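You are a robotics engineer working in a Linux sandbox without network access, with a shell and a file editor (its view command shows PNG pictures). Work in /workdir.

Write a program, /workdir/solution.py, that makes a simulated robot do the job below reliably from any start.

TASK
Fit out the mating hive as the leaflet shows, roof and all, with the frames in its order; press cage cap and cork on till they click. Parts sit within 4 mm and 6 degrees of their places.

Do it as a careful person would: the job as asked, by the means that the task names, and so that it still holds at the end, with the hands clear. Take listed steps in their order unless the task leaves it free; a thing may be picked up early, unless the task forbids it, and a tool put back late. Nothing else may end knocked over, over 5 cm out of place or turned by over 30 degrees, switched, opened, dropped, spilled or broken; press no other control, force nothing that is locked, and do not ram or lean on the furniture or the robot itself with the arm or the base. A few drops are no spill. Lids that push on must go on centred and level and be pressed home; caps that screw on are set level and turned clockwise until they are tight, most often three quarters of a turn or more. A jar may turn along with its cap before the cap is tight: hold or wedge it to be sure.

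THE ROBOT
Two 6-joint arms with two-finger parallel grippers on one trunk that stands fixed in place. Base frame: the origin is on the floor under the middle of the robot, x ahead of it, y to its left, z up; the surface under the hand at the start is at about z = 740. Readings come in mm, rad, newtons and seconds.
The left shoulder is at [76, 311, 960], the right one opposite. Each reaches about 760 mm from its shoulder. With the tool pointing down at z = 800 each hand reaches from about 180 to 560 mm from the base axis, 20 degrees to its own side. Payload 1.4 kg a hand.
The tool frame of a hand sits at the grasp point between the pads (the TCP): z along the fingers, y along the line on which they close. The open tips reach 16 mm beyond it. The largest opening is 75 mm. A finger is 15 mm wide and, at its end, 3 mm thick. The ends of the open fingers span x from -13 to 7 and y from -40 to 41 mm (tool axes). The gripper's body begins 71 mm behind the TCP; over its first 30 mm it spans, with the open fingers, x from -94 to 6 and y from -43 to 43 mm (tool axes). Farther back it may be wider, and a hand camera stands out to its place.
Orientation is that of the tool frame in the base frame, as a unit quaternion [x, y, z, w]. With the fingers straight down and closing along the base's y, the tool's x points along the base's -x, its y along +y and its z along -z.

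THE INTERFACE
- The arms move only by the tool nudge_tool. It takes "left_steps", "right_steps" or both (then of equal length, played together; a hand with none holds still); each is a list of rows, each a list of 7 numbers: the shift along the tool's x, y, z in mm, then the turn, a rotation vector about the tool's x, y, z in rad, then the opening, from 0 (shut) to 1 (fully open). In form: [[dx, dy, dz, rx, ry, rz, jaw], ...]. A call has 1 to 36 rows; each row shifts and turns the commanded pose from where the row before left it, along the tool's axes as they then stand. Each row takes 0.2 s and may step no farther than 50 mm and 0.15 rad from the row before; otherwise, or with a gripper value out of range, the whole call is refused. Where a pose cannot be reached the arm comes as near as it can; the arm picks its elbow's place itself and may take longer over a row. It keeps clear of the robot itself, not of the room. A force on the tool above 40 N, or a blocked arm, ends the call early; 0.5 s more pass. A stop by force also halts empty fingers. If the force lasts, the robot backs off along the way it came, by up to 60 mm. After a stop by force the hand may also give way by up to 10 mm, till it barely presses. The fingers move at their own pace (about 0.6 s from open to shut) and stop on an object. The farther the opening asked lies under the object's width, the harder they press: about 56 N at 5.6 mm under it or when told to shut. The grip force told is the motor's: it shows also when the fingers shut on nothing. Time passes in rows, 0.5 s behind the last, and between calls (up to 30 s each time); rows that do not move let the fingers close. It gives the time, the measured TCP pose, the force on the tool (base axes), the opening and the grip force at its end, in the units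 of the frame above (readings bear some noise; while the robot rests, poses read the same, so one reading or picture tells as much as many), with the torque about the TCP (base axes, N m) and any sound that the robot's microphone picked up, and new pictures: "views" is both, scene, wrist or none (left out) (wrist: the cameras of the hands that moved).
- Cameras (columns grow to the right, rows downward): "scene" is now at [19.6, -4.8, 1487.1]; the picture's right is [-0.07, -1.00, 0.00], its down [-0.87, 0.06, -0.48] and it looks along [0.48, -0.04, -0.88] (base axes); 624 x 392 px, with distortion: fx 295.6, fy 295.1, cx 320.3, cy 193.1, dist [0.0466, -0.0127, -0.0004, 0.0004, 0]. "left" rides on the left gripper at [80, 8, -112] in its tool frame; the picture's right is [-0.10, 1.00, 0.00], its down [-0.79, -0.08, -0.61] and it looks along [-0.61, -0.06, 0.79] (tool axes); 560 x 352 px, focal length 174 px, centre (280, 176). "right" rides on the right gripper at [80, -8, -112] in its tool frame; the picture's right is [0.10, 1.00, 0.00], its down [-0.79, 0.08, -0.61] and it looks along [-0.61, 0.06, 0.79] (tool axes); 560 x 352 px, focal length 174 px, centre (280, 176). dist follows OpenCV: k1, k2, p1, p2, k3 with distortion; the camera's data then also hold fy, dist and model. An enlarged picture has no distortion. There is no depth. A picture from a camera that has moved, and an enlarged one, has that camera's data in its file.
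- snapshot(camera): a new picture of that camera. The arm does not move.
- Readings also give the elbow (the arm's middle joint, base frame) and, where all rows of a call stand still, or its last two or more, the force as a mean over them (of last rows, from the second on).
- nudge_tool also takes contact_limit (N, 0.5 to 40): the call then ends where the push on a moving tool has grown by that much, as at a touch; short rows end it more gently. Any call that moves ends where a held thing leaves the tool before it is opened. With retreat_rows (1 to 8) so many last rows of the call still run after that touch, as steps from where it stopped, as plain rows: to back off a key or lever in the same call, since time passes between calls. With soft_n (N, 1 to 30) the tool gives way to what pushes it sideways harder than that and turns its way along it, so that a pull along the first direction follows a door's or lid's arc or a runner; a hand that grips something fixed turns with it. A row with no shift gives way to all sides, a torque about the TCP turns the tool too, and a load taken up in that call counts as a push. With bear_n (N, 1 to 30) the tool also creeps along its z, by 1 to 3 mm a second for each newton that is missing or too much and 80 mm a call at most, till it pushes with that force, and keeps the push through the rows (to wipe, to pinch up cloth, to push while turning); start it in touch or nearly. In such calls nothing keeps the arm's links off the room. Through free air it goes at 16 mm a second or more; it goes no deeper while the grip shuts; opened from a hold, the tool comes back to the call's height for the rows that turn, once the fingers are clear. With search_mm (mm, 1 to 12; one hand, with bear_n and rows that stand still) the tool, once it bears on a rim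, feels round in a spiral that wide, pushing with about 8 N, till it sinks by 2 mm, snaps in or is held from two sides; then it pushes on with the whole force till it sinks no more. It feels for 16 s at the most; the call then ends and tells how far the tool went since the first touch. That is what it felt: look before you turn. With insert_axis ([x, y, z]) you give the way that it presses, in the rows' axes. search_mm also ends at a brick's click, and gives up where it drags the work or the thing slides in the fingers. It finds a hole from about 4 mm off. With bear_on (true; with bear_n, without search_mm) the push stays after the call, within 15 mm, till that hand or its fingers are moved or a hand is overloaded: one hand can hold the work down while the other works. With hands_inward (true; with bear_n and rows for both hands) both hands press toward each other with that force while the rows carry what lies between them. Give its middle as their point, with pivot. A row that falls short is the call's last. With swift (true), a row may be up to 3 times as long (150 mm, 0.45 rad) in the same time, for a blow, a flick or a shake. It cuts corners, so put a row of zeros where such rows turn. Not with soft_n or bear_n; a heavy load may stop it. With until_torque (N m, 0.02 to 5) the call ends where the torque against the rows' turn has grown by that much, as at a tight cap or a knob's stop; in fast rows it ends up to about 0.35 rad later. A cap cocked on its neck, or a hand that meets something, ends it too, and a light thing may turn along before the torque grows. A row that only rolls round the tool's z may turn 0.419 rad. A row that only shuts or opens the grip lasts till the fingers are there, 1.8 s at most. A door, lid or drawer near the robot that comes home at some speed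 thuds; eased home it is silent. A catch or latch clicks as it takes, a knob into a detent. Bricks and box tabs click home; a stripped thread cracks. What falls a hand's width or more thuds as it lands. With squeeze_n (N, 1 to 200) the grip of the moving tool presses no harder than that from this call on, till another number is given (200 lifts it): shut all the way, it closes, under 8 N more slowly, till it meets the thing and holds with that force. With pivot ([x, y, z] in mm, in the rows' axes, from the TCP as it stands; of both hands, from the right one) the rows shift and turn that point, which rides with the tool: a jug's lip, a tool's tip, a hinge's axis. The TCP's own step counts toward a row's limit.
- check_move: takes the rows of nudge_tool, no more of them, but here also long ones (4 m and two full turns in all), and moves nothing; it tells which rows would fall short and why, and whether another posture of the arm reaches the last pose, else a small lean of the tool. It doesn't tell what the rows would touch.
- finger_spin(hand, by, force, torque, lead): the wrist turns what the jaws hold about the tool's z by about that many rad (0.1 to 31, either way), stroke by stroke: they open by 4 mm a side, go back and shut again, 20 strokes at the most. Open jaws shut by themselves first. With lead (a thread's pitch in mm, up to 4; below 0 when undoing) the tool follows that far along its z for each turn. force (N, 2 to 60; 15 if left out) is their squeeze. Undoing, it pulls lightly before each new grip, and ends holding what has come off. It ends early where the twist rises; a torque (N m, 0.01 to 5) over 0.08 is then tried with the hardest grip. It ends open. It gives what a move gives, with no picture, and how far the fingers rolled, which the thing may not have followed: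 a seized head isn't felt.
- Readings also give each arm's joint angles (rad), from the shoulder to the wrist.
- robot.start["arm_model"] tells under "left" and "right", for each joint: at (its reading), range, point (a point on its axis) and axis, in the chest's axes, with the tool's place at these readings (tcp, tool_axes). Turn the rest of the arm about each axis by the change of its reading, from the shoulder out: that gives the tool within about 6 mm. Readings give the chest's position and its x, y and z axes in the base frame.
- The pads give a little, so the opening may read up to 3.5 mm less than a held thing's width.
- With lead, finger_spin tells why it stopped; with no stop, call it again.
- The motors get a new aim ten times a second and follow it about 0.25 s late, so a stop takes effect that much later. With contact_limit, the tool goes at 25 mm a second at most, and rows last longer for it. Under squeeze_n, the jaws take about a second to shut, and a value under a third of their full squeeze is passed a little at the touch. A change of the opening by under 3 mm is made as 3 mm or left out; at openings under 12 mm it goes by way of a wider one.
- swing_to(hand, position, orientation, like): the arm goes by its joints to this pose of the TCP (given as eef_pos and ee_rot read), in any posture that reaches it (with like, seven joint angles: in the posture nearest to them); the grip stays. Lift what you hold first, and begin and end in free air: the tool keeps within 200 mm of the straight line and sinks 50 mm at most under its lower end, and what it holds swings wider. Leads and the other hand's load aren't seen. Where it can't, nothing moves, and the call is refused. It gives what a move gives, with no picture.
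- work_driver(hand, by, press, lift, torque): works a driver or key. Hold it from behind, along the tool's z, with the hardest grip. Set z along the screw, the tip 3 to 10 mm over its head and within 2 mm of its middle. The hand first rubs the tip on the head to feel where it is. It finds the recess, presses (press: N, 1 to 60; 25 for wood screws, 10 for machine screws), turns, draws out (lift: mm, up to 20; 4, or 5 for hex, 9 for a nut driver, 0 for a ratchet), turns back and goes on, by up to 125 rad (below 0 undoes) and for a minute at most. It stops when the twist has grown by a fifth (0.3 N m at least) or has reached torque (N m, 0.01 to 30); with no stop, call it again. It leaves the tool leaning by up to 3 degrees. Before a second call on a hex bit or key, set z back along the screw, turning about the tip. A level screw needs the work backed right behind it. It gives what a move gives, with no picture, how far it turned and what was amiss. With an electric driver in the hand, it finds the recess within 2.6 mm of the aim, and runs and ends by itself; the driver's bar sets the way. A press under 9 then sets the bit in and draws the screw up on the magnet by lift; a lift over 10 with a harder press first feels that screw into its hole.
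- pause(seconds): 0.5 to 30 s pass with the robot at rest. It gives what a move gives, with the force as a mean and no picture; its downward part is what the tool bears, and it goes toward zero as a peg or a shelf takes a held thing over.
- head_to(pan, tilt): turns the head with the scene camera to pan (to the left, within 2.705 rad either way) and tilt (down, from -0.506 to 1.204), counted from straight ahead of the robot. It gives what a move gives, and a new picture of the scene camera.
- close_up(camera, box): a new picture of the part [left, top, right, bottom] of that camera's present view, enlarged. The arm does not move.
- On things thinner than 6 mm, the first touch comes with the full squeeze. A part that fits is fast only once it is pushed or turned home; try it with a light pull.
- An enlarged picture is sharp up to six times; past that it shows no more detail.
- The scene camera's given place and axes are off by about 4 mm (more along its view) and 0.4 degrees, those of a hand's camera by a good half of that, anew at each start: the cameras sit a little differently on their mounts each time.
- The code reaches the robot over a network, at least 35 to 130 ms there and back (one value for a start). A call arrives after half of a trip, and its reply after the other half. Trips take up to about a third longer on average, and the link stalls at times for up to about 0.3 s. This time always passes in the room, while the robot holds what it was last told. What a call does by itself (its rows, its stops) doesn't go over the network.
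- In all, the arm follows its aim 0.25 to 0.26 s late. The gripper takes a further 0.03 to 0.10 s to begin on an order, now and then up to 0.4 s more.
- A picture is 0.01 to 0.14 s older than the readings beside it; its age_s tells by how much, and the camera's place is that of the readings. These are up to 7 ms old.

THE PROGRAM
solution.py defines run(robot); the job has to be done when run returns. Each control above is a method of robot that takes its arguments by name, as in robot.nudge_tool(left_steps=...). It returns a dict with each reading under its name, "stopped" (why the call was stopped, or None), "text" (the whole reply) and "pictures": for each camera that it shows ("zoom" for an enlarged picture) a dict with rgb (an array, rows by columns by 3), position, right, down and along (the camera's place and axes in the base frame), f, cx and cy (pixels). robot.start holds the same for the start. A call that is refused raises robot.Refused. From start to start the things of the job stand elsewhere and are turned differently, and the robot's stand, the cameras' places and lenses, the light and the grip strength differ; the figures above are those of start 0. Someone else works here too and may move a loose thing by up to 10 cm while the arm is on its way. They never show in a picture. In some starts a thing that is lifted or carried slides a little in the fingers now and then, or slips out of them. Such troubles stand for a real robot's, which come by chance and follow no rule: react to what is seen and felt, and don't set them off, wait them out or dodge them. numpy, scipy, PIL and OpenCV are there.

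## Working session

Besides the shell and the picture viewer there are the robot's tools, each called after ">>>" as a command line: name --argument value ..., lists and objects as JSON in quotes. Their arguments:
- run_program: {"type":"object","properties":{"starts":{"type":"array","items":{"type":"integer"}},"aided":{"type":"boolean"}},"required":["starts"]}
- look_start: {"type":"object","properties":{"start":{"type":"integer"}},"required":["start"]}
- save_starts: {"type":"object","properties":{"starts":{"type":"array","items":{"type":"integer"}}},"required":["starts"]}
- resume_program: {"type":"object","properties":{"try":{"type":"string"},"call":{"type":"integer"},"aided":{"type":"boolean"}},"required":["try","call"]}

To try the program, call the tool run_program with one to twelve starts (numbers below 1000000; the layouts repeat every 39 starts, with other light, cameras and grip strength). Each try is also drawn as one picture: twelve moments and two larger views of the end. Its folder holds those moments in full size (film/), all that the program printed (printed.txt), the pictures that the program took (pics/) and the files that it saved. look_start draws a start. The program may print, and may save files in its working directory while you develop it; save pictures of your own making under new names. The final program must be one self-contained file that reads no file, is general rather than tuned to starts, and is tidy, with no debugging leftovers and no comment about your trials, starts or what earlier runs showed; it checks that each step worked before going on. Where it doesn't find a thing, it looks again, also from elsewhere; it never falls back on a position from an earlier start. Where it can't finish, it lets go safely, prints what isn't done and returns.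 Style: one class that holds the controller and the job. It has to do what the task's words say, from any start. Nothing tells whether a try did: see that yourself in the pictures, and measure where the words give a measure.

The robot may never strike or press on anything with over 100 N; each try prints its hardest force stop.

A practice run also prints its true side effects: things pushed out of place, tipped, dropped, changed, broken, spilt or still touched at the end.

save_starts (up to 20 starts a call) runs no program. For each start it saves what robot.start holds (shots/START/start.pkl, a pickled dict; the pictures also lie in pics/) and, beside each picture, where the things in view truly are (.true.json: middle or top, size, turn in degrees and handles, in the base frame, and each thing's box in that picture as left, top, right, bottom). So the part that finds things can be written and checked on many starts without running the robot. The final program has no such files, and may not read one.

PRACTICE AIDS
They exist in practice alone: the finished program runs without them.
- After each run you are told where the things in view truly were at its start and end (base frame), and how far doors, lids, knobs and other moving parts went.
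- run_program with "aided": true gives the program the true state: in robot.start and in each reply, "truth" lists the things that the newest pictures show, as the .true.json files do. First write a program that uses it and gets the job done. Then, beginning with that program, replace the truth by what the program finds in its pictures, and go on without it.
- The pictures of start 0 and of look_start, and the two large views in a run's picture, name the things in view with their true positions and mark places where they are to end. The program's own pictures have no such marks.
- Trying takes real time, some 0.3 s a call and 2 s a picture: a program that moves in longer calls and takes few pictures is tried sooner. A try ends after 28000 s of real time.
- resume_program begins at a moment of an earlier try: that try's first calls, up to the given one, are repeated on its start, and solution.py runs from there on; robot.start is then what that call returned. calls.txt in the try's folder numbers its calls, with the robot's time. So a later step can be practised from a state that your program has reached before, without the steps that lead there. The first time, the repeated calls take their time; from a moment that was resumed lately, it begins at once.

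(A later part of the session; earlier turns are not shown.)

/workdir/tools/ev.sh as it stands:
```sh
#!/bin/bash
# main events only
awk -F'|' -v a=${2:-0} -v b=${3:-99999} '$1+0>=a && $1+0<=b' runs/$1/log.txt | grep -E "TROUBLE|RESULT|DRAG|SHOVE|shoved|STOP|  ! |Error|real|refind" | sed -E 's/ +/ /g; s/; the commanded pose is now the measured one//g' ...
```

```bash
cd /workdir; cat src/72_look.py src/73_survey.py src/75_handle.py
```

```text
    # ------------------------------------------------------------ looking

    def blind_balls(self):
        return np.concatenate([np.r_[carry_balls(tool_of(arm), hand_balls(hand, arm.opening)) + [0, 0, 0, 2],
                                     arm_balls(hand, arm.q + offsets_of(arm)) + [0, 0, 0, 12]]
                               for hand, arm in self.arms.items()])

    def hand_view(self, arm, focus=None):
        """A picture from a hand, enlarged around some points if they are given."""
        arm.lens.at = eye_of(arm)
        if focus is None:
            picture = self.order("snapshot", camera=arm.hand)["pictures"][arm.hand]
        else:
            picture = self.order("close_up", camera=arm.hand, box=box_around(arm.lens, focus, 1.5, 3.2))["pictures"]["zoom"]
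        view = view_of(picture, eye_of(arm), self.blind_balls())
        view.table = arm.table = balance(view, arm.table)
        view.play, view.errors = eye_play(arm)
        return view

    def head_view(self, focus):
        """A picture from the head, enlarged around some points."""
        picture = self.order("close_up", camera="scene", box=box_around(self.head, focus, 2, 6))["pictures"]["zoom"]
        view = view_of(picture, self.head.at, self.blind_balls())
        view.table = balance(view, self.head.table)
        view.play = freedoms(view.at, [3, 3, 2, 0.15 * DEG, 0.15 * DEG, 0.15 * DEG])
        return view

    def showing(self, views):
        """The things of which the views should show something, the sharpest first."""
        things, finest = [thing for thing in self.obstacles() if thing.kind != "leaflet"], {}
        marks = [carry(thing.at, thing.shape.edges[:, :2].mean(1)) for thing in things]
        points, owners = np.concatenate(marks), np.repeat(np.arange(len(things)), list(map(len, marks)))
        for view in views:
            grain = np.linalg.norm(points - view.at[:3, 3], axis=1) / view.f
            for k in np.flatnonzero(visible(view, things, points) & (grain < 2.5)):
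                finest[owners[k]] = min(finest.get(owners[k], np.inf), grain[k])
        return [things[number] for number in sorted(finest, key=finest.get)]

    def match(self, views, wanted, carrier, unsure, loose, width):
        """Fits the views' cameras and the wanted things to each other; the first view is the carrier's.

        An unsure thing may have slid, and if loose it may also be tilted or raised; width widens all that.
        What the views don't bear out stays as it was known.
        """
        held = carrier and carrier.held
        load = self.riders(held) if held else []
        play = [([view, *load * (view is views[0])], view.play) for view in views]
        for thing in wanted:
            radius, slides = np.linalg.norm(thing.shape.half), not thing.base or thing.kind == "crown board"
            if thing is held:
                twists = width * freedoms(tool_of(carrier), [2.5, 1.2, 2.5, 1.5 * DEG, 4 * DEG, 1.5 * DEG])
            elif thing is unsure and loose:
                twists = in_the_air(thing, 2.5 * width, width * min(2.5 / radius, 0.06))[1]
            else:
                spread = (1 + 1.5 * slides) * width if thing is unsure else 0.4 + 0.4 * slides + slides * bool(thing.base)
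                twists = on_table(thing, spread, spread / radius)[1]
            play.append((self.riders(thing), twists))
        before = [thing.at for thing in wanted]
        result = fit(views, self.obstacles(), wanted, play)
        for thing, at in zip(wanted, before):
            if support(result, thing) < 0.2 and not thing.base:
                self.shift(thing, at)
        return result

    def interpret(self, views, carrier=None, unsure=None, loose=False, guesses=()):
        """Matches views in several ways, each from what was known, and keeps the best fit.

        guesses are other poses from which the unsure thing may have slid; they are given the benefit of the doubt.
        """
        chief = [thing for thing in (carrier and carrier.held, unsure) if thing]
        wanted = chief + [thing for thing in self.showing(views) if all(thing is not other for other in chief)][:8]
        members = [*views, *self.obstacles()]
        known, best = [member.at for member in members], None
        for guess, width in (*[(guess, 1) for guess in guesses], (None, 1), (None, 3)):
            if width > 1 and best.merit > WELL_BORNE + 0.03:
                break
            for member, at in zip(members, known):
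                member.at = at
            if guess is not None:
                self.shift(unsure, guess)
            if carrier:
                self.follow(carrier, carrier.first_grip)
            result = self.match(views, wanted, carrier, unsure, loose and guess is None, width)
            result.merit = np.mean([support(result, thing) for thing in chief] or [support(result)]) + 0.04 * (guess is not None)
            if not best or result.merit > best.merit + 0.03:
                best, best.views, best.poses = result, views, [member.at for member in members]
        for member, at in zip(members, best.poses):
            member.at = at
        return best

    def look(self, arm, focus=None, with_head=False, **doubts):
        """Takes a picture from a hand and learns from it where the hand, its load and the things around are; gives the fit."""
        views = [self.hand_view(arm, focus)]
        if with_head:
            shown = [corners_of(thing) for thing in (arm.held, doubts.get("unsure")) if thing]
            views.append(self.head_view(np.concatenate(shown)))
        result = self.interpret(views, arm, **doubts)
        if support(result) > 0.2:
            errors, arm.calibrated = views[0].errors, True
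            arm.error = arm.error + errors @ result.amounts[:6]
            arm.doubt = arm.doubt - 0.9 * errors @ (np.eye(6) - result.covariance[:6, :6]) @ errors.T
        if arm.held:
            if support(result, arm.held) > 0.25:
                arm.grip = inverse(tool_of(arm)) @ arm.held.at
            if mismatch(arm.held.kind, arm.grip, arm.first_grip) > 8 or with_head and support(result, arm.held) > 0.5:
                arm.first_grip = arm.grip
            self.follow(arm, arm.grip)
        return result

    def sight(self, arm, thing, **options):
        """Looks at a thing that the hand is about to work on; it may have been moved meanwhile."""
        before = thing.at
        result = self.look(arm, unsure=thing, loose=not thing.base and not lies_firmly(thing), **options)
        if support(result, thing) < WELL_BORNE and not thing.base:
            views = [result.views[0], self.head_view(around(thing.at, 170))]
            if max(self.refind(thing, views, 125), support(result, thing) - 0.05) < 0.22 and thing.kind != "box":
                self.forget(thing)
                raise RuntimeError(f"the {thing.name} is gone")
        if mismatch(thing.kind, thing.at, before) > 22:
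            raise RuntimeError(f"the {thing.name} isn't where it was")

    def refind(self, thing, views, reach):
        """Searches views for a thing that has slid from its known place; gives how well its pose is then borne out."""
        others, centre = self.obstacles(thing), pose(middle_of(thing) * [1, 1, 0])
        rest = spin(Z, -heading(thing.at)) @ inverse(centre) @ thing.at
        known = credit(proof(views, self.obstacles(), thing))
        found = search(views, others, thing.kind, [rest], centre[:2, 3], (reach, reach))
        if found and credit(found.proof) > max(known + 0.08, 0.35):
            self.shift(thing, nearest(thing.kind, found.at, thing.at))
            return credit(found.proof)
        return known

    def face(self, points, needs, arms):
        """Brings the best of some hands to where its camera shows the neediest points; gives that arm."""
        best = max((choose_viewpoint(arm, points, needs, self.obstacles(), self.dice) for arm in arms), key=lambda v: v.merit)
        self.travel(best.arm, best.tool)
        return best.arm


    # ------------------------------------------------------------ surveying

    def overview(self):
        """Views of the whole table from the head: a sharp one, stitched from enlarged parts, and a wide one."""
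        for arm in self.arms.values():
            self.park(arm)
        if self.head:
            picture = self.order("snapshot", camera="scene")["pictures"]["scene"]
        else:
            picture = self.order("head_to", pan=0, tilt=0.95)["pictures"]["scene"]
        wide = view_of(picture, self.head.at if self.head else camera_pose(picture), self.blind_balls())
        pixels = project(wide, OVERVIEW)[0].clip(0, wide.size)
        tile = np.ceil((np.ptp(pixels, axis=0) / [24, 10]).max()) * np.array([8, 5])
        first = (pixels.min(0) + pixels.max(0) - tile * [3, 2]).clip(0, 2 * (wide.size - tile * [3, 2])) // 2
        tiles = [self.order("close_up", camera="scene", box=np.r_[corner, corner + tile].astype(int).tolist())["pictures"]["zoom"]
                 for corner in first + tile * list(product(range(3), range(2)))]
        sharp = view_of(stitch(tiles), wide.at, wide.blind)
        sharp.table = wide.table = balance(sharp, TABLE_TONE)
        self.head = wide
        return sharp, wide

    def align(self, view):
        """Fits the head's pose and the things to each other; their sizes tell how the head stands to the table."""
        wanted = [thing for thing in self.things.values() if thing.kind != "leaflet" and not thing.base]
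        play = [(self.riders(thing), on_table(thing, 15, 3 * DEG)[1]) for thing in wanted]
        play.append(([view], freedoms(view.at, [3, 3, 5, 0.4 * DEG, 0.4 * DEG, 0.4 * DEG])))
        fit([view], list(self.things.values()), wanted, play, (2, 2, 2))
        self.head.at = view.at

    def seek(self, names, views, least, attitudes=rests_of):
        """Searches views for missing things and keeps those that earn some credit, best first; gives the doubtful finds.

        A lost thing may lie in any of its attitudes near where it was last.
        """
        finds = {name: find(views, self.obstacles(), KINDS[name]) for name in names if name not in self.things}
        for part in (part for part in STEPS if part.name in finds.keys() & self.lost.keys() and part.base in self.things):
            seat = self.things[part.base].at @ part.seat
            if np.linalg.norm((seat - self.lost[part.name].at)[:2, 3]) < 80:
                finds[part.name] = best_of([finds[part.name], tried(views, self.obstacles(), part.kind, seat, on_table, 2 * DEG)])
        for name in finds.keys() & self.lost.keys():
            if not finds[name] or credit(finds[name].proof) < SURE:
                finds[name] = best_of([finds[name], search(views, self.obstacles(), KINDS[name], attitudes(KINDS[name]),
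                                                           self.lost[name].at[:2, 3], (170, 170), fallen=True)])
        doubtful = []
        for name, thing in sorted(((n, t) for n, t in finds.items() if t), key=lambda entry: -credit(entry[1].proof)):
            if credit(thing.proof) > least and fits_in(thing.kind, thing.at, self.obstacles(), 6):
                thing.name, self.things[name] = name, thing
                self.lost.pop(name, None)
            else:
                thing.name = name
                doubtful.append(thing)
        return doubtful

    def peek(self, points, needs, arms):
        """Looks from the best of some hands at the neediest points; gives a wide view and an enlarged one."""
        arm = self.face(points, needs, arms)
        if not arm.calibrated:
            self.look(arm)
        wide = self.look(arm).views[0]
        gains = needs * sharpness(wide, self.obstacles(), points)
        centre = points[np.argmax((np.linalg.norm(points[:, None] - points, axis=2) < 100) @ gains)]
        return [wide, self.hand_view(arm, around(pose(centre), 110))]

    def recheck(self, view):
        """Follows the loose things that have slid, and forgets those that should show but don't."""
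        for thing in self.obstacles():
            if thing.base or thing.kind == "leaflet" or proof([view], self.obstacles(), thing).share < 0.5:
                continue
            before = thing.at
            result = fit([view], self.obstacles(), [thing], [(self.riders(thing), on_table(thing, 4, 2 * DEG)[1])])
            if support(result, thing) < 0.3:
                self.shift(thing, before)
            if thing.kind in ("box", *CLEARING) and credit(proof([view], self.obstacles(), thing)) < FAIR:
                if self.refind(thing, [view], 125) < 0.15 and thing.kind != "box":
                    self.forget(thing)

    def worth_a_look(self, unseen, doubtful, uncalibrated):
        """Points that the next look should show, and how much each is needed."""
        marks = [(thing.at[:3, 3] + 1.02 * (corner - thing.at[:3, 3]), 0.3 * uncalibrated)
                 for thing in self.obstacles() for corner in corners_of(thing)[:8]]
        marks += [(corners_of(thing).max(0) * Z + middle_of(thing) * [1, 1, 0], 60 * credit(thing.proof)) for thing in doubtful]
        spots = np.c_[TABLE_SPOTS, heights_at(TABLE_SPOTS, self.obstacles()) + 10]
        needs = (spots[:, 2] < TABLE + 15) * (0.1 if self.lost else 1.0)
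        for heap in self.lost.values():
            needs += 3 * np.exp(-((TABLE_SPOTS - heap.at[:2, 3]) ** 2).sum(1) / 120 ** 2)
        return np.array([*spots, *(point for point, _ in marks)]), np.r_[needs * unseen, [need for _, need in marks]]

    def survey(self):
        """Looks over the table, from the head and then from the hands, till every part is found."""
        sharp, wide = self.overview()
        self.recheck(sharp)
        views, unseen, first = [sharp], np.ones(len(TABLE_SPOTS)), self.ground is None
        for turn in range(9):
            doubtful = self.seek(list(self.lost), views, SURE + 0.1 * (not turn) - 0.03 * turn, leanings if turn % 3 == 2 else rests_of)
            for name in LARGE:
                if name not in self.lost and (name != "feeder" or "rack" in self.things) and (first or name in PARTS):
                    doubtful += self.seek([name], views + [wide] * (name == "leaflet"), FAIR - 0.02 * turn)
            if first and not turn:
                self.align(sharp)
            doubtful += self.seek([name for name in SMALL if name not in self.lost], views, SURE - 0.025 * turn)
            missing = [name for name in (KINDS if first and turn < 4 else PARTS) if name not in self.things]
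            uncalibrated = [arm for arm in self.arms.values() if not arm.calibrated]
            if not missing and not uncalibrated:
                self.ground = find_table(wide) if first else self.ground
                return True
            for thing in doubtful if turn > 1 else ():
                if thing.name in SMALL and (first or thing.name not in self.lost):
                    self.lost[thing.name] = body("heap", pose((*middle_of(thing)[:2], TABLE)))
            points, needs = self.worth_a_look(unseen, doubtful, bool(uncalibrated))
            if not turn:
                unseen *= 1 - 0.9 * sharpness(sharp, self.obstacles(), points[:len(unseen)])
                points, needs = self.worth_a_look(unseen, doubtful, bool(uncalibrated))
            views[1:] = self.peek(points, needs, uncalibrated or self.arms.values())
            unseen *= 1 - 0.9 * sharpness(views[-1], self.obstacles(), points[:len(unseen)])
        raise RuntimeError("nothing is seen of the " + ", ".join(missing))

    # ------------------------------------------------------------ taking and putting

    def pinch(self, thing, move):
        """Brings the fingers round a thing and shuts them."""
        arm, self.at_hand = self.arms[move.hand], (thing.kind, move.tool)
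        self.travel(arm, thing.at @ move.tool @ BACKING[-1], move.openings[0])
        self.sight(arm, thing)
        weights = miss_weights((thing.at @ move.tool)[:3, 2], 0.7, 25)
        self.glide(arm, [thing.at @ move.tool @ BACKING[2]])
        self.settle(arm, thing.at @ move.tool @ BACKING[2], 8 * Z, weights, 2.5, 2)
        self.sight(arm, thing, focus=around(thing.at @ move.tool, 45))
        goal = thing.at @ move.tool
        self.settle(arm, goal @ BACKING[2], 8 * Z, weights, 1.6, 4)
        for target in (goal @ BACKING[1], goal):
            self.glide(arm, [target], 6, no_loads)
            if (inverse(target) @ tool_of(arm))[2, 3] < -7:
                raise RuntimeError(f"the fingers met something by the {thing.name}")
        self.settle(arm, goal, 8 * Z, weights, 1.6, 3)
        self.set_jaws(arm, 0)
        if abs(arm.opening - move.width + 1) > min(3.5, move.width / 2 + 0.5):
            raise RuntimeError(f"the {thing.name} isn't between the fingers")
        return arm

    def take(self, thing, move):
        """Grasps a thing and lifts it clear."""
        arm = self.pinch(thing, move)
        off = inverse(tool_of(arm)) @ thing.at @ move.tool
        thing.base = None
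        arm.held, arm.width, arm.origin, arm.way_out = thing, arm.opening, move, []
        arm.grip = arm.first_grip = pose(off[:3, 3] * [1, 0, 1], turn_of(off) * Y) @ inverse(move.tool)
        if len(move.leave) > 1:
            self.glide(arm, pose(move.leave[1:, :3, 3] - move.leave[0, :3, 3]) @ tool_of(arm))
        return arm

    def let_go(self, arm, opening):
        """Opens the fingers and draws them back."""
        self.relax(arm)
        arm.held = None
        self.set_jaws(arm, opening)
        arm.sag = np.zeros(6)
        back = tool_of(arm) @ BACKING
        balls = carry_balls(back, hand_balls(arm.hand, arm.opening))
        margins = np.minimum(gaps(balls, self.obstacles(), 2.0).min(1), off_robot(balls) - 8)
        free = np.minimum.accumulate((solve(arm.hand, back)[1] > -0.03) & (margins > margins[0] - 3))
        if free[1]:
            self.glide(arm, back[free][1:])

    def feed(self, arm, at, point, lag=5.5):
        """Brings the held thing to a pose in strides, short at first; tells whether a point of it got there unhindered."""
        goal, point = at @ inverse(arm.grip), carry(arm.grip, point)
        way = carry(goal, point) - carry(tool_of(arm), point)
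        length, weights = np.linalg.norm(way), miss_weights(Z, 1, max(np.linalg.norm(arm.held.shape.half), 40))
        short = [done for done in (3, 6, 9, 12) if done < length - 2]
        for done in [*short, *np.linspace(length, max(short, default=0), int(length / 13) + 1, endpoint=False)[::-1]]:
            target = pose((done - length) * unit(way)) @ goal
            aim = correction(arm, target, point, weights)[1]
            self.nudge(arm, np.linspace(arm.aim, aim, 3 + (done not in short))[1:])
            if (carry(target, point) - carry(tool_of(arm), point)) @ unit(way) > lag - 1.3 * (done in short):
                return False
        return True

    def press(self, arm, force, till_click):
        """Pushes with the fingers, harder and harder up to a force."""
        start, postures = arm.aim, arm.q + offsets_of(arm)
        for newtons in np.arange(np.linalg.norm(force), 0, -6)[::-1]:
            if till_click and clicked(self.heard):
                break
            aim = start + give(arm.hand, postures, wrench_at(tool_of(arm)[:3, 3], newtons * unit(force)))
            try:
                self.nudge(arm, [(arm.aim + aim) / 2, aim, aim])
            except RuntimeError:
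                break

    def set_down(self, arm, way, opening):
        """Puts the held thing on the table."""
        thing = arm.held
        self.travel(arm, way[-1] @ inverse(arm.grip))
        self.look(arm)
        self.glide(arm, [way[1] @ inverse(arm.grip)], 8)
        self.settle(arm, way[1] @ inverse(arm.grip), carry(arm.grip, thing.shape.middle), miss_weights(Z, 0.5, 60), 2, 3)
        self.feed(arm, pose(-2.5 * Z) @ way[0], thing.shape.middle)
        self.let_go(arm, opening)
        thing.at = pose((middle_of(thing) - carry(way[0], thing.shape.middle)) * [1, 1, 0]) @ way[0]
        self.sight(arm, thing)

    def line_up(self, arm, target, at, point, weights, within):
        """Looks and corrects till a point of the held thing stays where a pose in a target's axes wants it."""
        for turn in range(4):
            goal, tip = target.at @ at @ inverse(arm.grip), carry(arm.grip, point)
            if turn and correction(arm, goal, tip, weights)[0] < 1.3 * within:
                break
            self.settle(arm, goal, tip, weights, within if turn else 2.5)
            if turn < 3:
                focus = np.r_[corners_of(arm.held), around(arm.held.at @ pose(point), 40)]
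                self.look(arm, focus, with_head=True, unsure=target)

    def insert(self, arm, part, way, gates, engaged):
        """Brings the held part in along its way (in its base's axes); where it catches, it is drawn back and aimed anew."""
        thing, base = arm.held, self.things[part.base]
        inward, radius = unit(way[0, :3, 3] - way[1, :3, 3]), np.linalg.norm(thing.shape.half[:2])
        aside, weights = np.array([X, np.cross(inward, X)]), miss_weights(base.at[:3, :3] @ inward, 0.4, max(radius, 15))
        home, clicks = np.allclose(way[0, :3, 3], part.seat[:3, 3], atol=1), part.push == CLICKING_PUSH
        self.heard, arm.way_out = "", base.at @ way
        for gate in sorted(gates, reverse=True):
            point, beyond = gates[gate], max([other for other in gates if other < gate], default=0)
            target = self.things[part.guide] if part.guide and beyond else base
            marks = way if target is base else inverse(SEATS[target.name]) @ way
            for attempt in range(8):
                dither = pose(0.9 * attempt ** 0.5 * np.array([np.cos(2.4 * attempt), np.sin(2.4 * attempt)]) @ aside)
                if attempt:
                    outward = -base.at[:3, :3] @ inward
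                    depth = (carry(target.at @ marks[gate], point) - carry(thing.at, point)) @ outward
                    self.relax(arm)
                    self.glide(arm, [pose(depth * outward) @ tool_of(arm)], 8, no_loads)
                elif engaged:
                    squared = base.at @ way[0]
                    squared[:3, 3] += carry(thing.at, point) - carry(squared, point)
                    self.glide(arm, [squared @ inverse(arm.grip)], 4, no_loads)
                elif gate == max(gates):
                    self.glide(arm, [target.at @ marks[gate] @ inverse(arm.grip)], 8, no_loads)
                if attempt or not engaged:
                    self.line_up(arm, target, dither @ marks[gate], point, weights, 1.5 if radius > 120 or beyond else 1.0)
                end = marks[beyond] if beyond else pose(1.5 * inward) @ dither @ marks[0]
                if self.feed(arm, target.at @ end, point, part.lag):
                    if home and not beyond:
                        self.press(arm, base.at[:3, :3] @ inward * part.push, clicks)
                    if not clicks:
                        break
                if clicks and clicked(self.heard):
                    self.clicked.add(part.name)
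                    break
            else:
                raise RuntimeError(f"the {thing.name} doesn't go in")
        if part.name == "crown board":
            self.line_up(arm, base, way[0], 0 * Z, miss_weights(Z, 0, radius), 1.2)
```

```bash
cd /workdir; cat src/77_slide.py src/78_job.py src/79_run.py
```

```text
    # ------------------------------------------------------------ sliding

    def drag(self, thing, route):
        """Pinches a thing and slides it along as much of a route as one hold allows."""
        stroke = choose_stroke(thing.kind, route, self.obstacles(thing) + self.riders(thing)[1:])
        if not stroke:
            raise RuntimeError(f"no hand can slide the {thing.name}")
        arm = self.pinch(thing, stroke)
        grip = inverse(tool_of(arm)) @ thing.at
        try:
            self.glide(arm, stroke.join[1:] @ inverse(grip), 8,
                       lambda tools: drag_loads(thing.kind, tools @ grip, carry(tools, 10 * Z)))
        finally:
            at = tool_of(arm) @ grip
            self.shift(thing, pose((*at[:2, 3], TABLE), heading(at) * Z))
        self.let_go(arm, stroke.openings[1])
        self.sight(arm, thing)

    def shove(self, thing, stroke):
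        """Moves a thing with a stroke of the shut fingers."""
        arm, direction = self.arms[stroke.hand], unit(stroke.shift)
        way, change = inverse(thing.at) @ stroke.way, inverse(thing.at) @ stroke.poses[0, -1]
        above = pose(8 * Z * stroke.bearing)
        self.travel(arm, above @ stroke.way[0] @ BACKING[-1], 0)
        self.sight(arm, thing)
        way = thing.at @ way
        self.glide(arm, [above @ way[0] @ BACKING[1]], 8)
        self.settle(arm, above @ way[0] @ BACKING[1], 12 * Z, miss_weights(Z, 1, 15), 2, 3)
        self.glide(arm, [above @ way[0], way[0]], 5, no_loads)
        force = RUBS.get(thing.kind, 0.3) * direction + stroke.bearing * BEARING * (0.6 * direction - Z)
        self.glide(arm, way[1:], 6, lambda tools: wrench_at(carry(tools, 12 * Z), force))
        start, thing.at = thing.at, thing.at @ change
        self.relax(arm)
        self.glide(arm, above @ pose(-5 * direction * (not stroke.bearing)) @ tool_of(arm) @ BACKING[[0, 1, 3]])
        result = self.look(arm, with_head=True, unsure=thing, guesses=between(start, thing.at, [0.75, 0.5, 0]))
        if support(result, thing) < WELL_BORNE + 0.15:
            self.refind(thing, result.views, 70)

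    # ------------------------------------------------------------ the job

    def stops_for(self, thing, kept_clear=(), rests=1):
        """Ways to set a thing down, in its first few rests, that leave the floor before the entrance free."""
        due = self.due()[0]
        apron = [body("apron", self.things["box"].at)] * (due in STEPS[:2] and (due.name != thing.name or bool(kept_clear)))
        return [way for rest in rests_of(thing.kind)[:rests]
                for way in free_stops(thing.kind, rest, self.obstacles(thing), [*apron, *kept_clear], self.ground)]

    def plan(self, thing, goals, ignored=()):
        """The moves that take a thing to one of some ways, were some other things gone; None if there are none."""
        obstacles, upright = self.obstacles(thing, *ignored), thing.at[2, :3] @ rests_of(thing.kind)[0][2, :3] > 0.9
        loose = [other for other in obstacles if other.kind in CLEARING and not other.base]
        return choose_moves(grasps_of(thing.kind), lifting_way(thing.kind, thing.at, obstacles),
                            [way for way in goals if gaps(carry_balls(way, filling(thing.kind)), loose).min() > 0],
                            partial(self.stops_for, thing, rests=1 if upright else 4), obstacles, self.ground)

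    @staticmethod
    def can_lift(thing, obstacles):
        return bool(best_hold(grasps_of(thing.kind), lifting_way(thing.kind, thing.at, obstacles), obstacles))

    def plan_shove(self, thing, goals, ignored=()):
        """A stroke toward where a hand can take a thing, best with a grasp that suits its only goal; None if none helps."""
        grasps, obstacles = grasps_of(thing.kind), self.obstacles(thing, *ignored)
        choices = [np.tile(np.isfinite(rough_costs(grasps, turned_about(thing))).any((0, 1)), (2, 1))]
        if len(goals) == 1:
            balls = carry_balls(goals[0][0] @ grasps.tools, hand_balls("left", grasps.widths + 9))
            suited = np.isfinite(rough_costs(grasps, goals)[0]) & (gaps(balls, obstacles).min(1) > 1)
            choices.append(choices[0] & np.repeat(suited.reshape(2, -1, grasps.alike).any(2), grasps.alike, axis=1))
        return next(filter(None, (choose_shove(thing, useful, obstacles, self.dice) for useful in choices if useful.any())), None)

    def move_to_stop(self, thing, move):
        self.set_down(self.take(thing, move), move.join, move.openings[1])

    def clear_away(self, thing, kept_clear, staying):
        """Takes a loose thing a step toward a place where it is out of the way; tells whether it could."""
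        if thing.kind == "box":
            stand = choose_stand(self.things, self.ground, kept_clear)
            return len(stand.route) > 1 and self.move_box(stand, staying)
        stops = self.stops_for(thing, kept_clear) or self.stops_for(thing, kept_clear[-2:])
        moves = self.plan(thing, stops)
        if moves:
            self.move_to_stop(thing, moves[0])
        return bool(moves) or self.unblock(thing, stops, staying)

    def unblock(self, thing, goals, staying):
        """Shoves a thing that no hand can bring to its goals, or clears away what keeps the hand off; tells whether it could."""
        ends = np.array([[*middle_of(thing), 0], *[[*way[-1, :3, 3], 0] for way in goals if len(goals) == 1]])
        near = [other for other in self.obstacles(thing, *staying) if not other.base and gaps(ends, [other], 240.0).min() < 240]
        loose = sorted((other for other in near if other.kind in CLEARING), key=lambda other: -CLEARING[other.kind])
        boxes = [other for other in near if other.kind == "box"]
        planners = [self.plan] + [self.plan_shove] * (not self.can_lift(thing, self.obstacles(thing)))
        for ignored, planner in list(product([[], *filter(None, (loose, boxes and boxes + loose))], planners))[1:]:
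            found = planner(thing, goals, ignored)
            if not found:
                continue
            for other in ignored:
                fewer = [kept for kept in ignored if kept is not other]
                without = fewer and planner(thing, goals, fewer)
                ignored, found = (fewer, without) if without else (ignored, found)
            if not ignored:
                self.shove(thing, found)
                return True
            if len(staying) < 3 and any(self.clear_away(other, lanes_of(thing, found), [*staying, thing]) for other in ignored[::-1]):
                return True
        return False

    def shut_in(self, stand):
        """The loose parts that no hand could take, were the box at the end of its route."""
        fixed = [thing for thing in self.obstacles() if thing.name not in PARTS]
        for part in STEPS:
            thing = self.things[part.name]
            if not thing.base and part.kind in CLEARING and self.fetched.count(part.name) < 4:
                if not self.can_lift(thing, [*fixed, body("box", stand.route[-1])]) and (CLEARING[part.kind] < 20 or self.can_lift(thing, fixed)):
                    yield thing

    def move_box(self, stand, staying, fetched=()):
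        """Clears one thing out of the box's way, or else slides the box along its route; tells whether it could."""
        kept_clear = [body("box", at) for at in stand.route] + [body("apron", stand.route[-1])]
        for thing in [*stand.blockers, *fetched]:
            self.fetched.append(thing.name)
            blocks = any(thing is other for other in stand.blockers)
            if self.clear_away(thing, kept_clear, [*staying, *[self.things["box"]] * blocks]):
                return True
        if len(stand.route) > 1 and not stand.blockers:
            self.drag(self.things["box"], smoothed(stand.route))
            return True
        return False

    def place_box(self):
        """Turns and slides the box toward where the arms can work on it; tells whether it already stands there."""
        stand = choose_stand(self.things, self.ground)
        if self.move_box(stand, [], list(self.shut_in(stand))):
            return False
        if stand.blockers:
            raise RuntimeError(f"the {stand.blockers[0].name} is in the box's way")
        return True

    def fit_part(self, part):
        """Takes a part a step toward its seat; tells whether it is there."""
        thing, base = self.things[part.name], self.things[part.base]
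        seat, gate = base.at @ part.seat, min(part.gates)
        (shift, turn), outward = off_seat(part.kind, thing.at, seat), part.way[gate, :3, 3] - part.seat[:3, 3]
        engaged = (np.linalg.norm(turn) < 22 * DEG and np.linalg.norm(np.cross(shift, unit(outward))) < 13
                   and np.linalg.norm(shift) < np.linalg.norm(outward) + 8)
        if engaged:
            way, gates = np.array([part.seat, pose(part.way[gate, :3, 3])]), {1: part.gates[gate]}
            moves = choose_moves(grasps_of(part.kind), thing.at[None], [base.at @ way], list, self.obstacles(thing), self.ground)
        else:
            way, gates = part.way, part.gates
            moves = self.plan(thing, [base.at @ way])
        if not moves or len(moves) > 1:
            if moves:
                self.move_to_stop(thing, moves[0])
            elif not self.unblock(thing, [base.at @ way], [self.things["box"]]) and (self.things["crown board"].base or self.place_box()):
                raise RuntimeError(f"no hand can bring the {part.name} to its place")
            return False
        way = inverse(base.at) @ moves[0].join
        arm = self.take(thing, moves[0])
        if not engaged:
            self.travel(arm, base.at @ way[-1] @ inverse(arm.grip))
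            self.sight(arm, base, with_head=True)
            self.glide(arm, base.at @ way[:max(gates):-1] @ inverse(arm.grip))
        self.insert(arm, part, way, gates, engaged and shift @ unit(outward) > 2.5)
        self.let_go(arm, moves[0].openings[1])
        return self.inspect(part, arm)

    def sits_right(self, part):
        """Tells whether a part is on its seat, as far as it is known, and if so notes that it is fitted."""
        thing, seat = self.things[part.name], self.things[part.base].at @ part.seat
        shift, turn = off_seat(part.kind, thing.at, seat)
        level = np.abs(carry(thing.at, thing.shape.hull)[:, 2] - carry(seat, thing.shape.hull)[:, 2]).max() < 4.5
        placed = np.linalg.norm(shift[:2]) < part.play and abs(turn[2]) * thing.shape.half[:2].max() < part.play + 0.5
        if part.push == CLICKING_PUSH:
            level, placed, shift = part.name in self.clicked, np.linalg.norm(shift) < 12, 0 * shift
        thing.base = part.base if level and placed else None
        if thing.base:
            self.shift(thing, nearest(part.kind, seat @ pose(shift * [1, 1, 0], turn * Z), thing.at))
        return bool(thing.base)

    def inspect(self, part, arm=None):
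        """Looks at a part that has been put, in doubt also from elsewhere; tells whether it sits right."""
        thing, base = self.things[part.name], self.things[part.base]
        thing.base = None
        for again in (False, True):
            seat = nearest(part.kind, base.at @ part.seat, thing.at)
            focus, doubts = np.r_[corners_of(thing), around(seat, 30)], {"unsure": thing, "loose": True, "guesses": [seat]}
            if again:
                points = carry(seat, thing.shape.edges[:, :2].mean(1))
                arm = self.face(points, np.ones(len(points)), self.arms.values())
                self.look(arm)
            if arm:
                shown = support(self.look(arm, focus, with_head=True, **doubts), thing)
            else:
                shown = support(self.interpret([self.head_view(np.r_[focus, corners_of(base)])], **doubts), thing)
            if (shown > 0.25 or again and part.name in self.clicked) and self.sits_right(part):
                return True
            if arm and shown > (0.2 if again else WELL_BORNE):
                return False
        self.forget(thing)
        raise RuntimeError(f"the {part.name} doesn't show at its place")

    def look_over(self, parts):
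        """Inspects fitted parts once more, from the head; those that have shifted are due again."""
        for part in parts:
            if self.things[part.name].base:
                for arm in self.arms.values():
                    self.park(arm)
                self.inspect(part)
        return True

    # ------------------------------------------------------------ getting out of trouble

    def free_hand(self, arm):
        """Puts back what a hand still holds, or else opens it, and parks it."""
        if arm.parked:
            return
        self.relax(arm)
        if arm.held and arm.opening > max(arm.width - 4, 1.5) and len(arm.origin.leave) > 1:
            way, arm.way_out = arm.way_out, []
            if len(way):
                outer = way[np.linalg.norm((way - way[0])[:, :3, 3], axis=1) > np.linalg.norm((arm.held.at - way[0])[:3, 3])]
                self.glide(arm, np.r_[outer[:-1], way[-1:]] @ inverse(arm.grip), 8, no_loads)
            self.set_down(arm, arm.origin.leave, arm.origin.openings[0])
        else:
            if arm.held and len(arm.origin.leave) > 1:
                self.forget(arm.held)
            self.let_go(arm, max(arm.jaw, arm.opening + 10))
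        self.park(arm)

    def persist(self, action):
        """Repeats an action till it tells that its aim is met, recovering from troubles; tells whether it was met."""
        troubles, shaken = 0, False
        for _ in range(24):
            try:
                if shaken:
                    for arm in self.arms.values():
                        self.free_hand(arm)
                    self.survey()
                shaken, self.at_hand = False, None
                if action():
                    return True
            except RuntimeError as trouble:
                print(f"Trouble: {trouble}.")
                if self.at_hand:
                    shun(*self.at_hand)
                troubles, shaken, self.at_hand = troubles + 1, True, None
                if troubles > 7:
                    break
        return False

    def give_up(self):
        """Leaves both hands empty and clear, as far as that can be done."""
        for arm, _ in product(self.arms.values(), range(3)):
            try:
                self.free_hand(arm)
            except RuntimeError as trouble:
                print(f"Trouble: {trouble}.")

    def due(self):
        return [part for part in STEPS if part.name not in self.things or not self.things[part.name].base]

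    def run(self):
        going = self.persist(self.survey) and self.persist(self.place_box)
        for _ in range(len(STEPS) + 6):
            if going and self.due():
                part = self.due()[0]
                going = (self.persist(partial(self.fit_part, part))
                         and self.persist(partial(self.look_over, RECHECKS.get(part.name, []))))
        self.give_up()
        print("Not fitted: " + ", ".join(part.name for part in self.due()) + "." if self.due() else "The hive is fitted out.")


def run(robot):
    HiveFitter(robot).run()
```

```bash
cd /workdir; cat dev/hooks.py | head -150; tools/ev.sh 027_start7 | head -70
```

```text
import pickle, time, traceback, json
np.set_printoptions(precision=1,suppress=True,linewidth=200)
KIND={'hive box':'box','mouse guard':'guard','frame feeder':'feeder','feeder float':'float','queen cage':'cage','cage cap':'cap','feed cork':'cork','hive roof':'roof','frame rack':'rack'}
def dd(A,B): return np.r_[B[:3,3]-A[:3,3],turn_of(B@inverse(A))/DEG]
def V(v,p=1): return '['+' '.join(('%.*f'%(p,x)).replace('-0.0','0').replace('.0','') if p else '%d'%round(x) for x in v)+']'
class Dev(HiveFitter):
    def __init__(s,robot):
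        s.f=open('log.txt','w'); s.log=[]; s.t=0; s.n=0; s.truth=[]; s.t0=time.time(); s.looks=[]; s.np=0; s.alltruth={}
        super().__init__(robot)
    def say(s,*a): print('%d|%.0f'%(s.n,s.t),*a,file=s.f,flush=True)
    def state(s):
        return dict(things={n:(t.kind,t.at,t.base) for n,t in s.things.items()},ground=s.ground,lost=dict(s.lost),clicked=set(s.clicked),head=s.head and Record(**{**vars(s.head),'image':None}),
            arms={h:{**vars(a),'held':a.held and a.held.name,'lens':None,'origin':a.origin} for h,a in s.arms.items()},n=s.n,t=s.t)
    def restore(s,S):
        s.things={n:Record(**{**vars(body(k,at,n)),'base':b}) for n,(k,at,b) in S['things'].items()}; s.ground,s.clicked,s.head,s.n,s.lost=S['ground'],S['clicked'],S['head'],S['n'],S.get('lost',{})
        for h,a in S['arms'].items(): vars(s.arms[h]).update({**a,'lens':s.arms[h].lens,'held':a['held'] and s.things[a['held']]})
    def order(s,control,**k):
        s.n+=1
        try: r=super().order(control,**k)
        except RuntimeError: s.n-=1; raise
        s.t=r.get('time_s',s.t); s.reply=r
        extra=[l for l in r.get('text','').split('\n') if l and not l.startswith(('time_s','left_','right_','chest','head pan','left joints','right joints','stops so far'))]
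        if r.get('stopped') or (extra and control not in('snapshot','close_up','head_to')): s.say('   !',control,r.get('stopped'),extra)
        if r.get('truth') is not None and r.get('pictures'):
            s.truth=[t for t in s.truth or [] if k.get('camera')=='scene' and all(t['name']!=u['name'] for u in r['truth'])]*(s.log[-1][1] in('snapshot','close_up') if s.log else 0)+r['truth']
            for t in s.truth: s.alltruth[t['name']+(str(np.round(np.array(t['centre'])/15)) if t['name']=='brood frame' else '')]=t
        s.log.append((s.n,control,{h:(a.aim,a.q,a.opening,a.held and a.held.name,a.sag,a.slack,r.get(h+'_contact_force'),r.get(h+'_ft_torque')) for h,a in s.arms.items()},s.t))
        return r
    def force(s,arm): return V(s.reply.get(arm.hand+'_contact_force',[0]),0)
    def true_rel(s,thing,truth=None):
        "estimate minus truth of a thing's middle, relative to the box where it is seen"
        def T(th):
            c=[t for t in truth or s.truth or [] if KIND.get(t['name'],t['name'])==th.kind]
            return min(c,key=lambda t:np.linalg.norm(t['centre']-middle_of(th))) if c else None
        t=T(thing)
        if not t: return ''
        e=middle_of(thing)-t['centre']; b=s.things.get('box'); tb=b and T(b); out='err'+V(e); tilt=np.arccos(thing.at[2,2].clip(-1,1))/DEG
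        if t['tilt'] or tilt>2: out+=' tilt %s/%.0f'%(t['tilt'],tilt)
        if tb and thing is not b:
            eb=middle_of(b)-tb['centre']; loc=(np.array(t['centre'])-tb['centre'])@spin(Z,tb['yaw']*DEG)[:3,:3]+b.shape.middle-thing.shape.middle
            if np.linalg.norm(loc[:2])<150: out='rel'+V((e-eb)@b.at[:3,:3])+out[out.index(']')+1:]+' TRUE%s y%.0f'%(V(loc),wrap((t['yaw']-tb['yaw'])*DEG)/DEG)
        return out
    def interpret(s,views,carrier=None,unsure=None,loose=False,guesses=()):
        pre=s.state(); r=super().interpret(views,carrier,unsure,loose,guesses)
        s.looks.append(dict(n=s.n,hand=carrier and carrier.hand,pre=pre,post=s.state(),unsure=unsure and unsure.name,loose=loose,guesses=guesses,views=[Record(**{**vars(v),'image':None}) for v in r.views],truth=s.truth))
        if not carrier: s.say('  head %.2f %s %.2f %s'%(support(r),unsure.name[:5],support(r,unsure),s.true_rel(unsure)))
        return r
    def look(s,arm,focus=None,with_head=False,**k):
        e0=tool_of(arm); g0=arm.grip if arm.held else None; s.truth=[]
        r=super().look(arm,focus,with_head,**k); ch=[t for t in [arm.held,k.get('unsure')] if t]
        s.say('  look',arm.hand[0],V(dd(e0,tool_of(arm))[:3]),'' if g0 is None else 'grip'+V(dd(pose(),inverse(arm.grip)@g0),0),'%.2f'%support(r),' ; '.join('%s %.2f %s'%(t.name[:5],support(r,t),s.true_rel(t)) for t in ch))
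        return r
    def settle(s,arm,goal,point,weights,within,tries=5):
        m0=correction(arm,goal,point,weights)[0]; n=s.n; super().settle(arm,goal,point,weights,within,tries)
        if s.n>n: s.say('  settle %.1f>%.1f/%d'%(m0,correction(arm,goal,point,weights)[0],s.n-n))
    def pinch(s,thing,move):
        s.say('PINCH',thing.name,move.hand,'cost %.1f'%move.cost,'open',V(move.openings,0),'tool',V(move.tool[:3,3],0),'z',V((thing.at@move.tool)[:3,2]*10,0),'at',V(middle_of(thing),0))
        try: return super().pinch(thing,move)
        finally: s.say('  opening',s.arms[move.hand].opening)
    def feed(s,arm,at,point,lag=5.5):
        ok=super().feed(arm,at,point,lag); s.say('  feed',ok,V(dd(at,arm.held.at)),s.force(arm)); return ok
    def press(s,arm,force,till):
        a=tool_of(arm); super().press(arm,force,till); s.say('  press',V(dd(a,tool_of(arm))),s.force(arm),s.heard)
    def drag(s,thing,route): s.say('DRAG',thing.name,V(dd(route[0],route[-1]),0)); super().drag(thing,route)
    def shove(s,thing,st): s.say('SHOVE',thing.name,st.hand,'bearing'*st.bearing,V(middle_of(body(thing.kind,st.poses[0,-1]))-middle_of(thing),0),V(dd(thing.at,st.poses[0,-1])[5:],0)); a=thing.at; m=middle_of(thing); super().shove(thing,st); s.say('  shoved',V(middle_of(thing)-m,0),V(dd(a,thing.at)[5:],0))
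    def move_to_stop(s,thing,m): s.say('STOP',thing.name,V(m.join[0,:3,3],0)); super().move_to_stop(thing,m)
    def refind(s,thing,views,reach): a=thing.at; c=super().refind(thing,views,reach); s.say('  refind',thing.name,'%.2f'%c,V(dd(a,thing.at),0),s.true_rel(thing)); return c
    def inspect(s,part,arm=None):
        ok=super().inspect(part,arm); sh,tu=off_seat(part.kind,s.things[part.name].at,s.things[part.base].at@part.seat); s.say('RESULT',part.name,ok,V(sh),V(tu/DEG)); return ok
    def seek(s,names,views,least,*a):
        had=set(s.things); d=super().seek(names,views,least,*a); T=list(s.alltruth.values())
        new=[t for n,t in s.things.items() if n not in had]
        if new or d: s.say('  seek',' ; '.join('%s%s %.2f %s'%('?'*any(t is o for o in d),t.name[:9],credit(t.proof),s.true_rel(t,T)) for t in new+d))
        return d
    def survey(s):
        s.say('SURVEY'); first=not s.head; ok=super().survey()
        if first: s.leaf()
        return ok
    def leaf(s):
        if 'leaflet' in s.things:
            p=s.order('close_up',camera='scene',box=box_around(s.head,corners_of(s.things['leaflet']),2,6))['pictures']['zoom']; cv2.imwrite('leaf.png',p['rgb'][...,::-1])
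    def persist(s,action):
        def logged():
            pickle.dump(s.state(),open('state%d.pkl'%s.n,'wb'))
            try: return action()
            except RuntimeError as e: s.say('TROUBLE',e); raise
        return super().persist(logged)
    def close(s):
        pickle.dump(dict(log=s.log,looks=s.looks),open('data.pkl','wb')); pickle.dump(s.alltruth,open('alltruth.pkl','wb')); s.say('real %.0f cpu %.0f'%(time.time()-s.t0,time.process_time()))
def main(robot,job):
    d=Dev(robot)
    try: job(d)
    except Exception: d.say(traceback.format_exc()); print('CRASH',traceback.format_exc()[-300:])
    finally: d.close()
19|39 STOP float [430 360 740]
44|90 STOP cage [550 400 740]
69|129 STOP cork [390 -300 740]
93|167 SHOVE landing board left bearing [-39 8 0] [0]
103|200 refind landing board 0.48 [0 0 0 0 0 0] err[-2.2 -11.5 0]
103|200 shoved [-3 -1 0] [0]
103|200 SHOVE guard left [7 -6 0] [1]
112|231 shoved [7 -9 0] [-3]
112|231 STOP landing board [690 420 740]
136|270 SHOVE guard left bearing [-36 -17 0] [0]
145|295 shoved [-40 -21 0] [0]
145|295 DRAG box [-100 20 0 0 0 -120]
171|363 STOP landing board [650 460 740]
254|477 RESULT landing board False [-0.7 3.3 0] [0 0 0.2]
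257|480 refind landing board 0.11 [0 0 0 0 0 0] rel[-1.4 0.1 -0.1] tilt 2/0 TRUE[-0.7 -80.2 6.5] y0
401|595 TROUBLE the landing board doesn't go in
552|727 TROUBLE the landing board doesn't go in
564|738 refind landing board 0.21 [0 0 0 0 0 0] rel[0.6 -1.8 3] tilt 4/1 TRUE[-0.7 -118.3 3.5] y0
759|906 TROUBLE the landing board doesn't go in
915|1047 RESULT landing board True [-0.8 0.6 0] [0 0 -0.1]
915|1047 SHOVE guard left [-3 -20 0] [18]
926|1078 shoved [-1 -14 0] [14]
926|1078 SHOVE guard left [10 -70 0] [51]
936|1100 shoved [12 -61 0] [59]
978|1148 RESULT guard True [0.6 -0.8 0] [0 0 0]
1059|1228 RESULT foundation frame True [-0.2 0.4 0] [0 0 -0.2]
1107|1280 RESULT brood frame True [-0.3 0.7 0] [0 0 -0.3]
1162|1337 RESULT second brood frame True [-0.6 0 0] [0 0 -0.2]
1231|1405 RESULT honey frame True [-0.4 0.4 0] [0 0 0.1]
1305|1484 RESULT feeder True [-0.6 0.6 0] [0 0 0.1]
1390|1570 RESULT float True [-0.8 0.1 0] [0 0 0.8]
1392|1577 RESULT foundation frame True [0.4 0.5 0] [0 0 -0.3]
1393|1577 RESULT brood frame True [-0.2 0.5 0] [0 0 -0.3]
1394|1577 RESULT second brood frame True [-0.8 0 0] [0 0 -0.4]
1395|1577 RESULT honey frame True [-0.3 0.3 0] [0 0 0.1]
1396|1577 RESULT feeder True [-0.8 0.3 0] [0 0 -0.4]
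1396|1577 STOP crown board [370 -480 740]
1446|1648 RESULT crown board True [-0.1 0.1 0] [0 0 0.2]
1488|1698 RESULT cage True [-0.5 1 0] [0 0 0.5]
1522|1743 ! nudge_tool None ['heard: snap']
1527|1747 RESULT cork True [0 0 0] [0 0 0]
1563|1785 ! nudge_tool None ['heard: snap']
1568|1789 RESULT cap True [0 0 0] [0 0 0]
1570|1794 RESULT crown board True [0.2 -1 0] [0 0 0.5]
1570|1794 SHOVE roof right bearing [-40 -3 0] [0]
1579|1814 shoved [-3 2 0] [0]
1579|1814 SHOVE roof right bearing [-40 4 0] [0]
1588|1834 shoved [-6 1 0] [2]
1588|1834 SHOVE roof right bearing [-28 -29 0] [0]
1597|1855 refind roof 0.51 [0 0 0 0 0 0] err[-9.4 -7.6 0]
1597|1855 shoved [-28 -33 0] [-2]
1658|1920 RESULT roof True [0.3 -0.2 0] [0 0 -0.1]
1664|1931 RESULT landing board True [-0.3 -1.2 0] [0 0 0.2]
1666|1938 RESULT guard True [0.5 -1 0] [0 0 0.5]
1666|1938 real 2951 cpu 185
```

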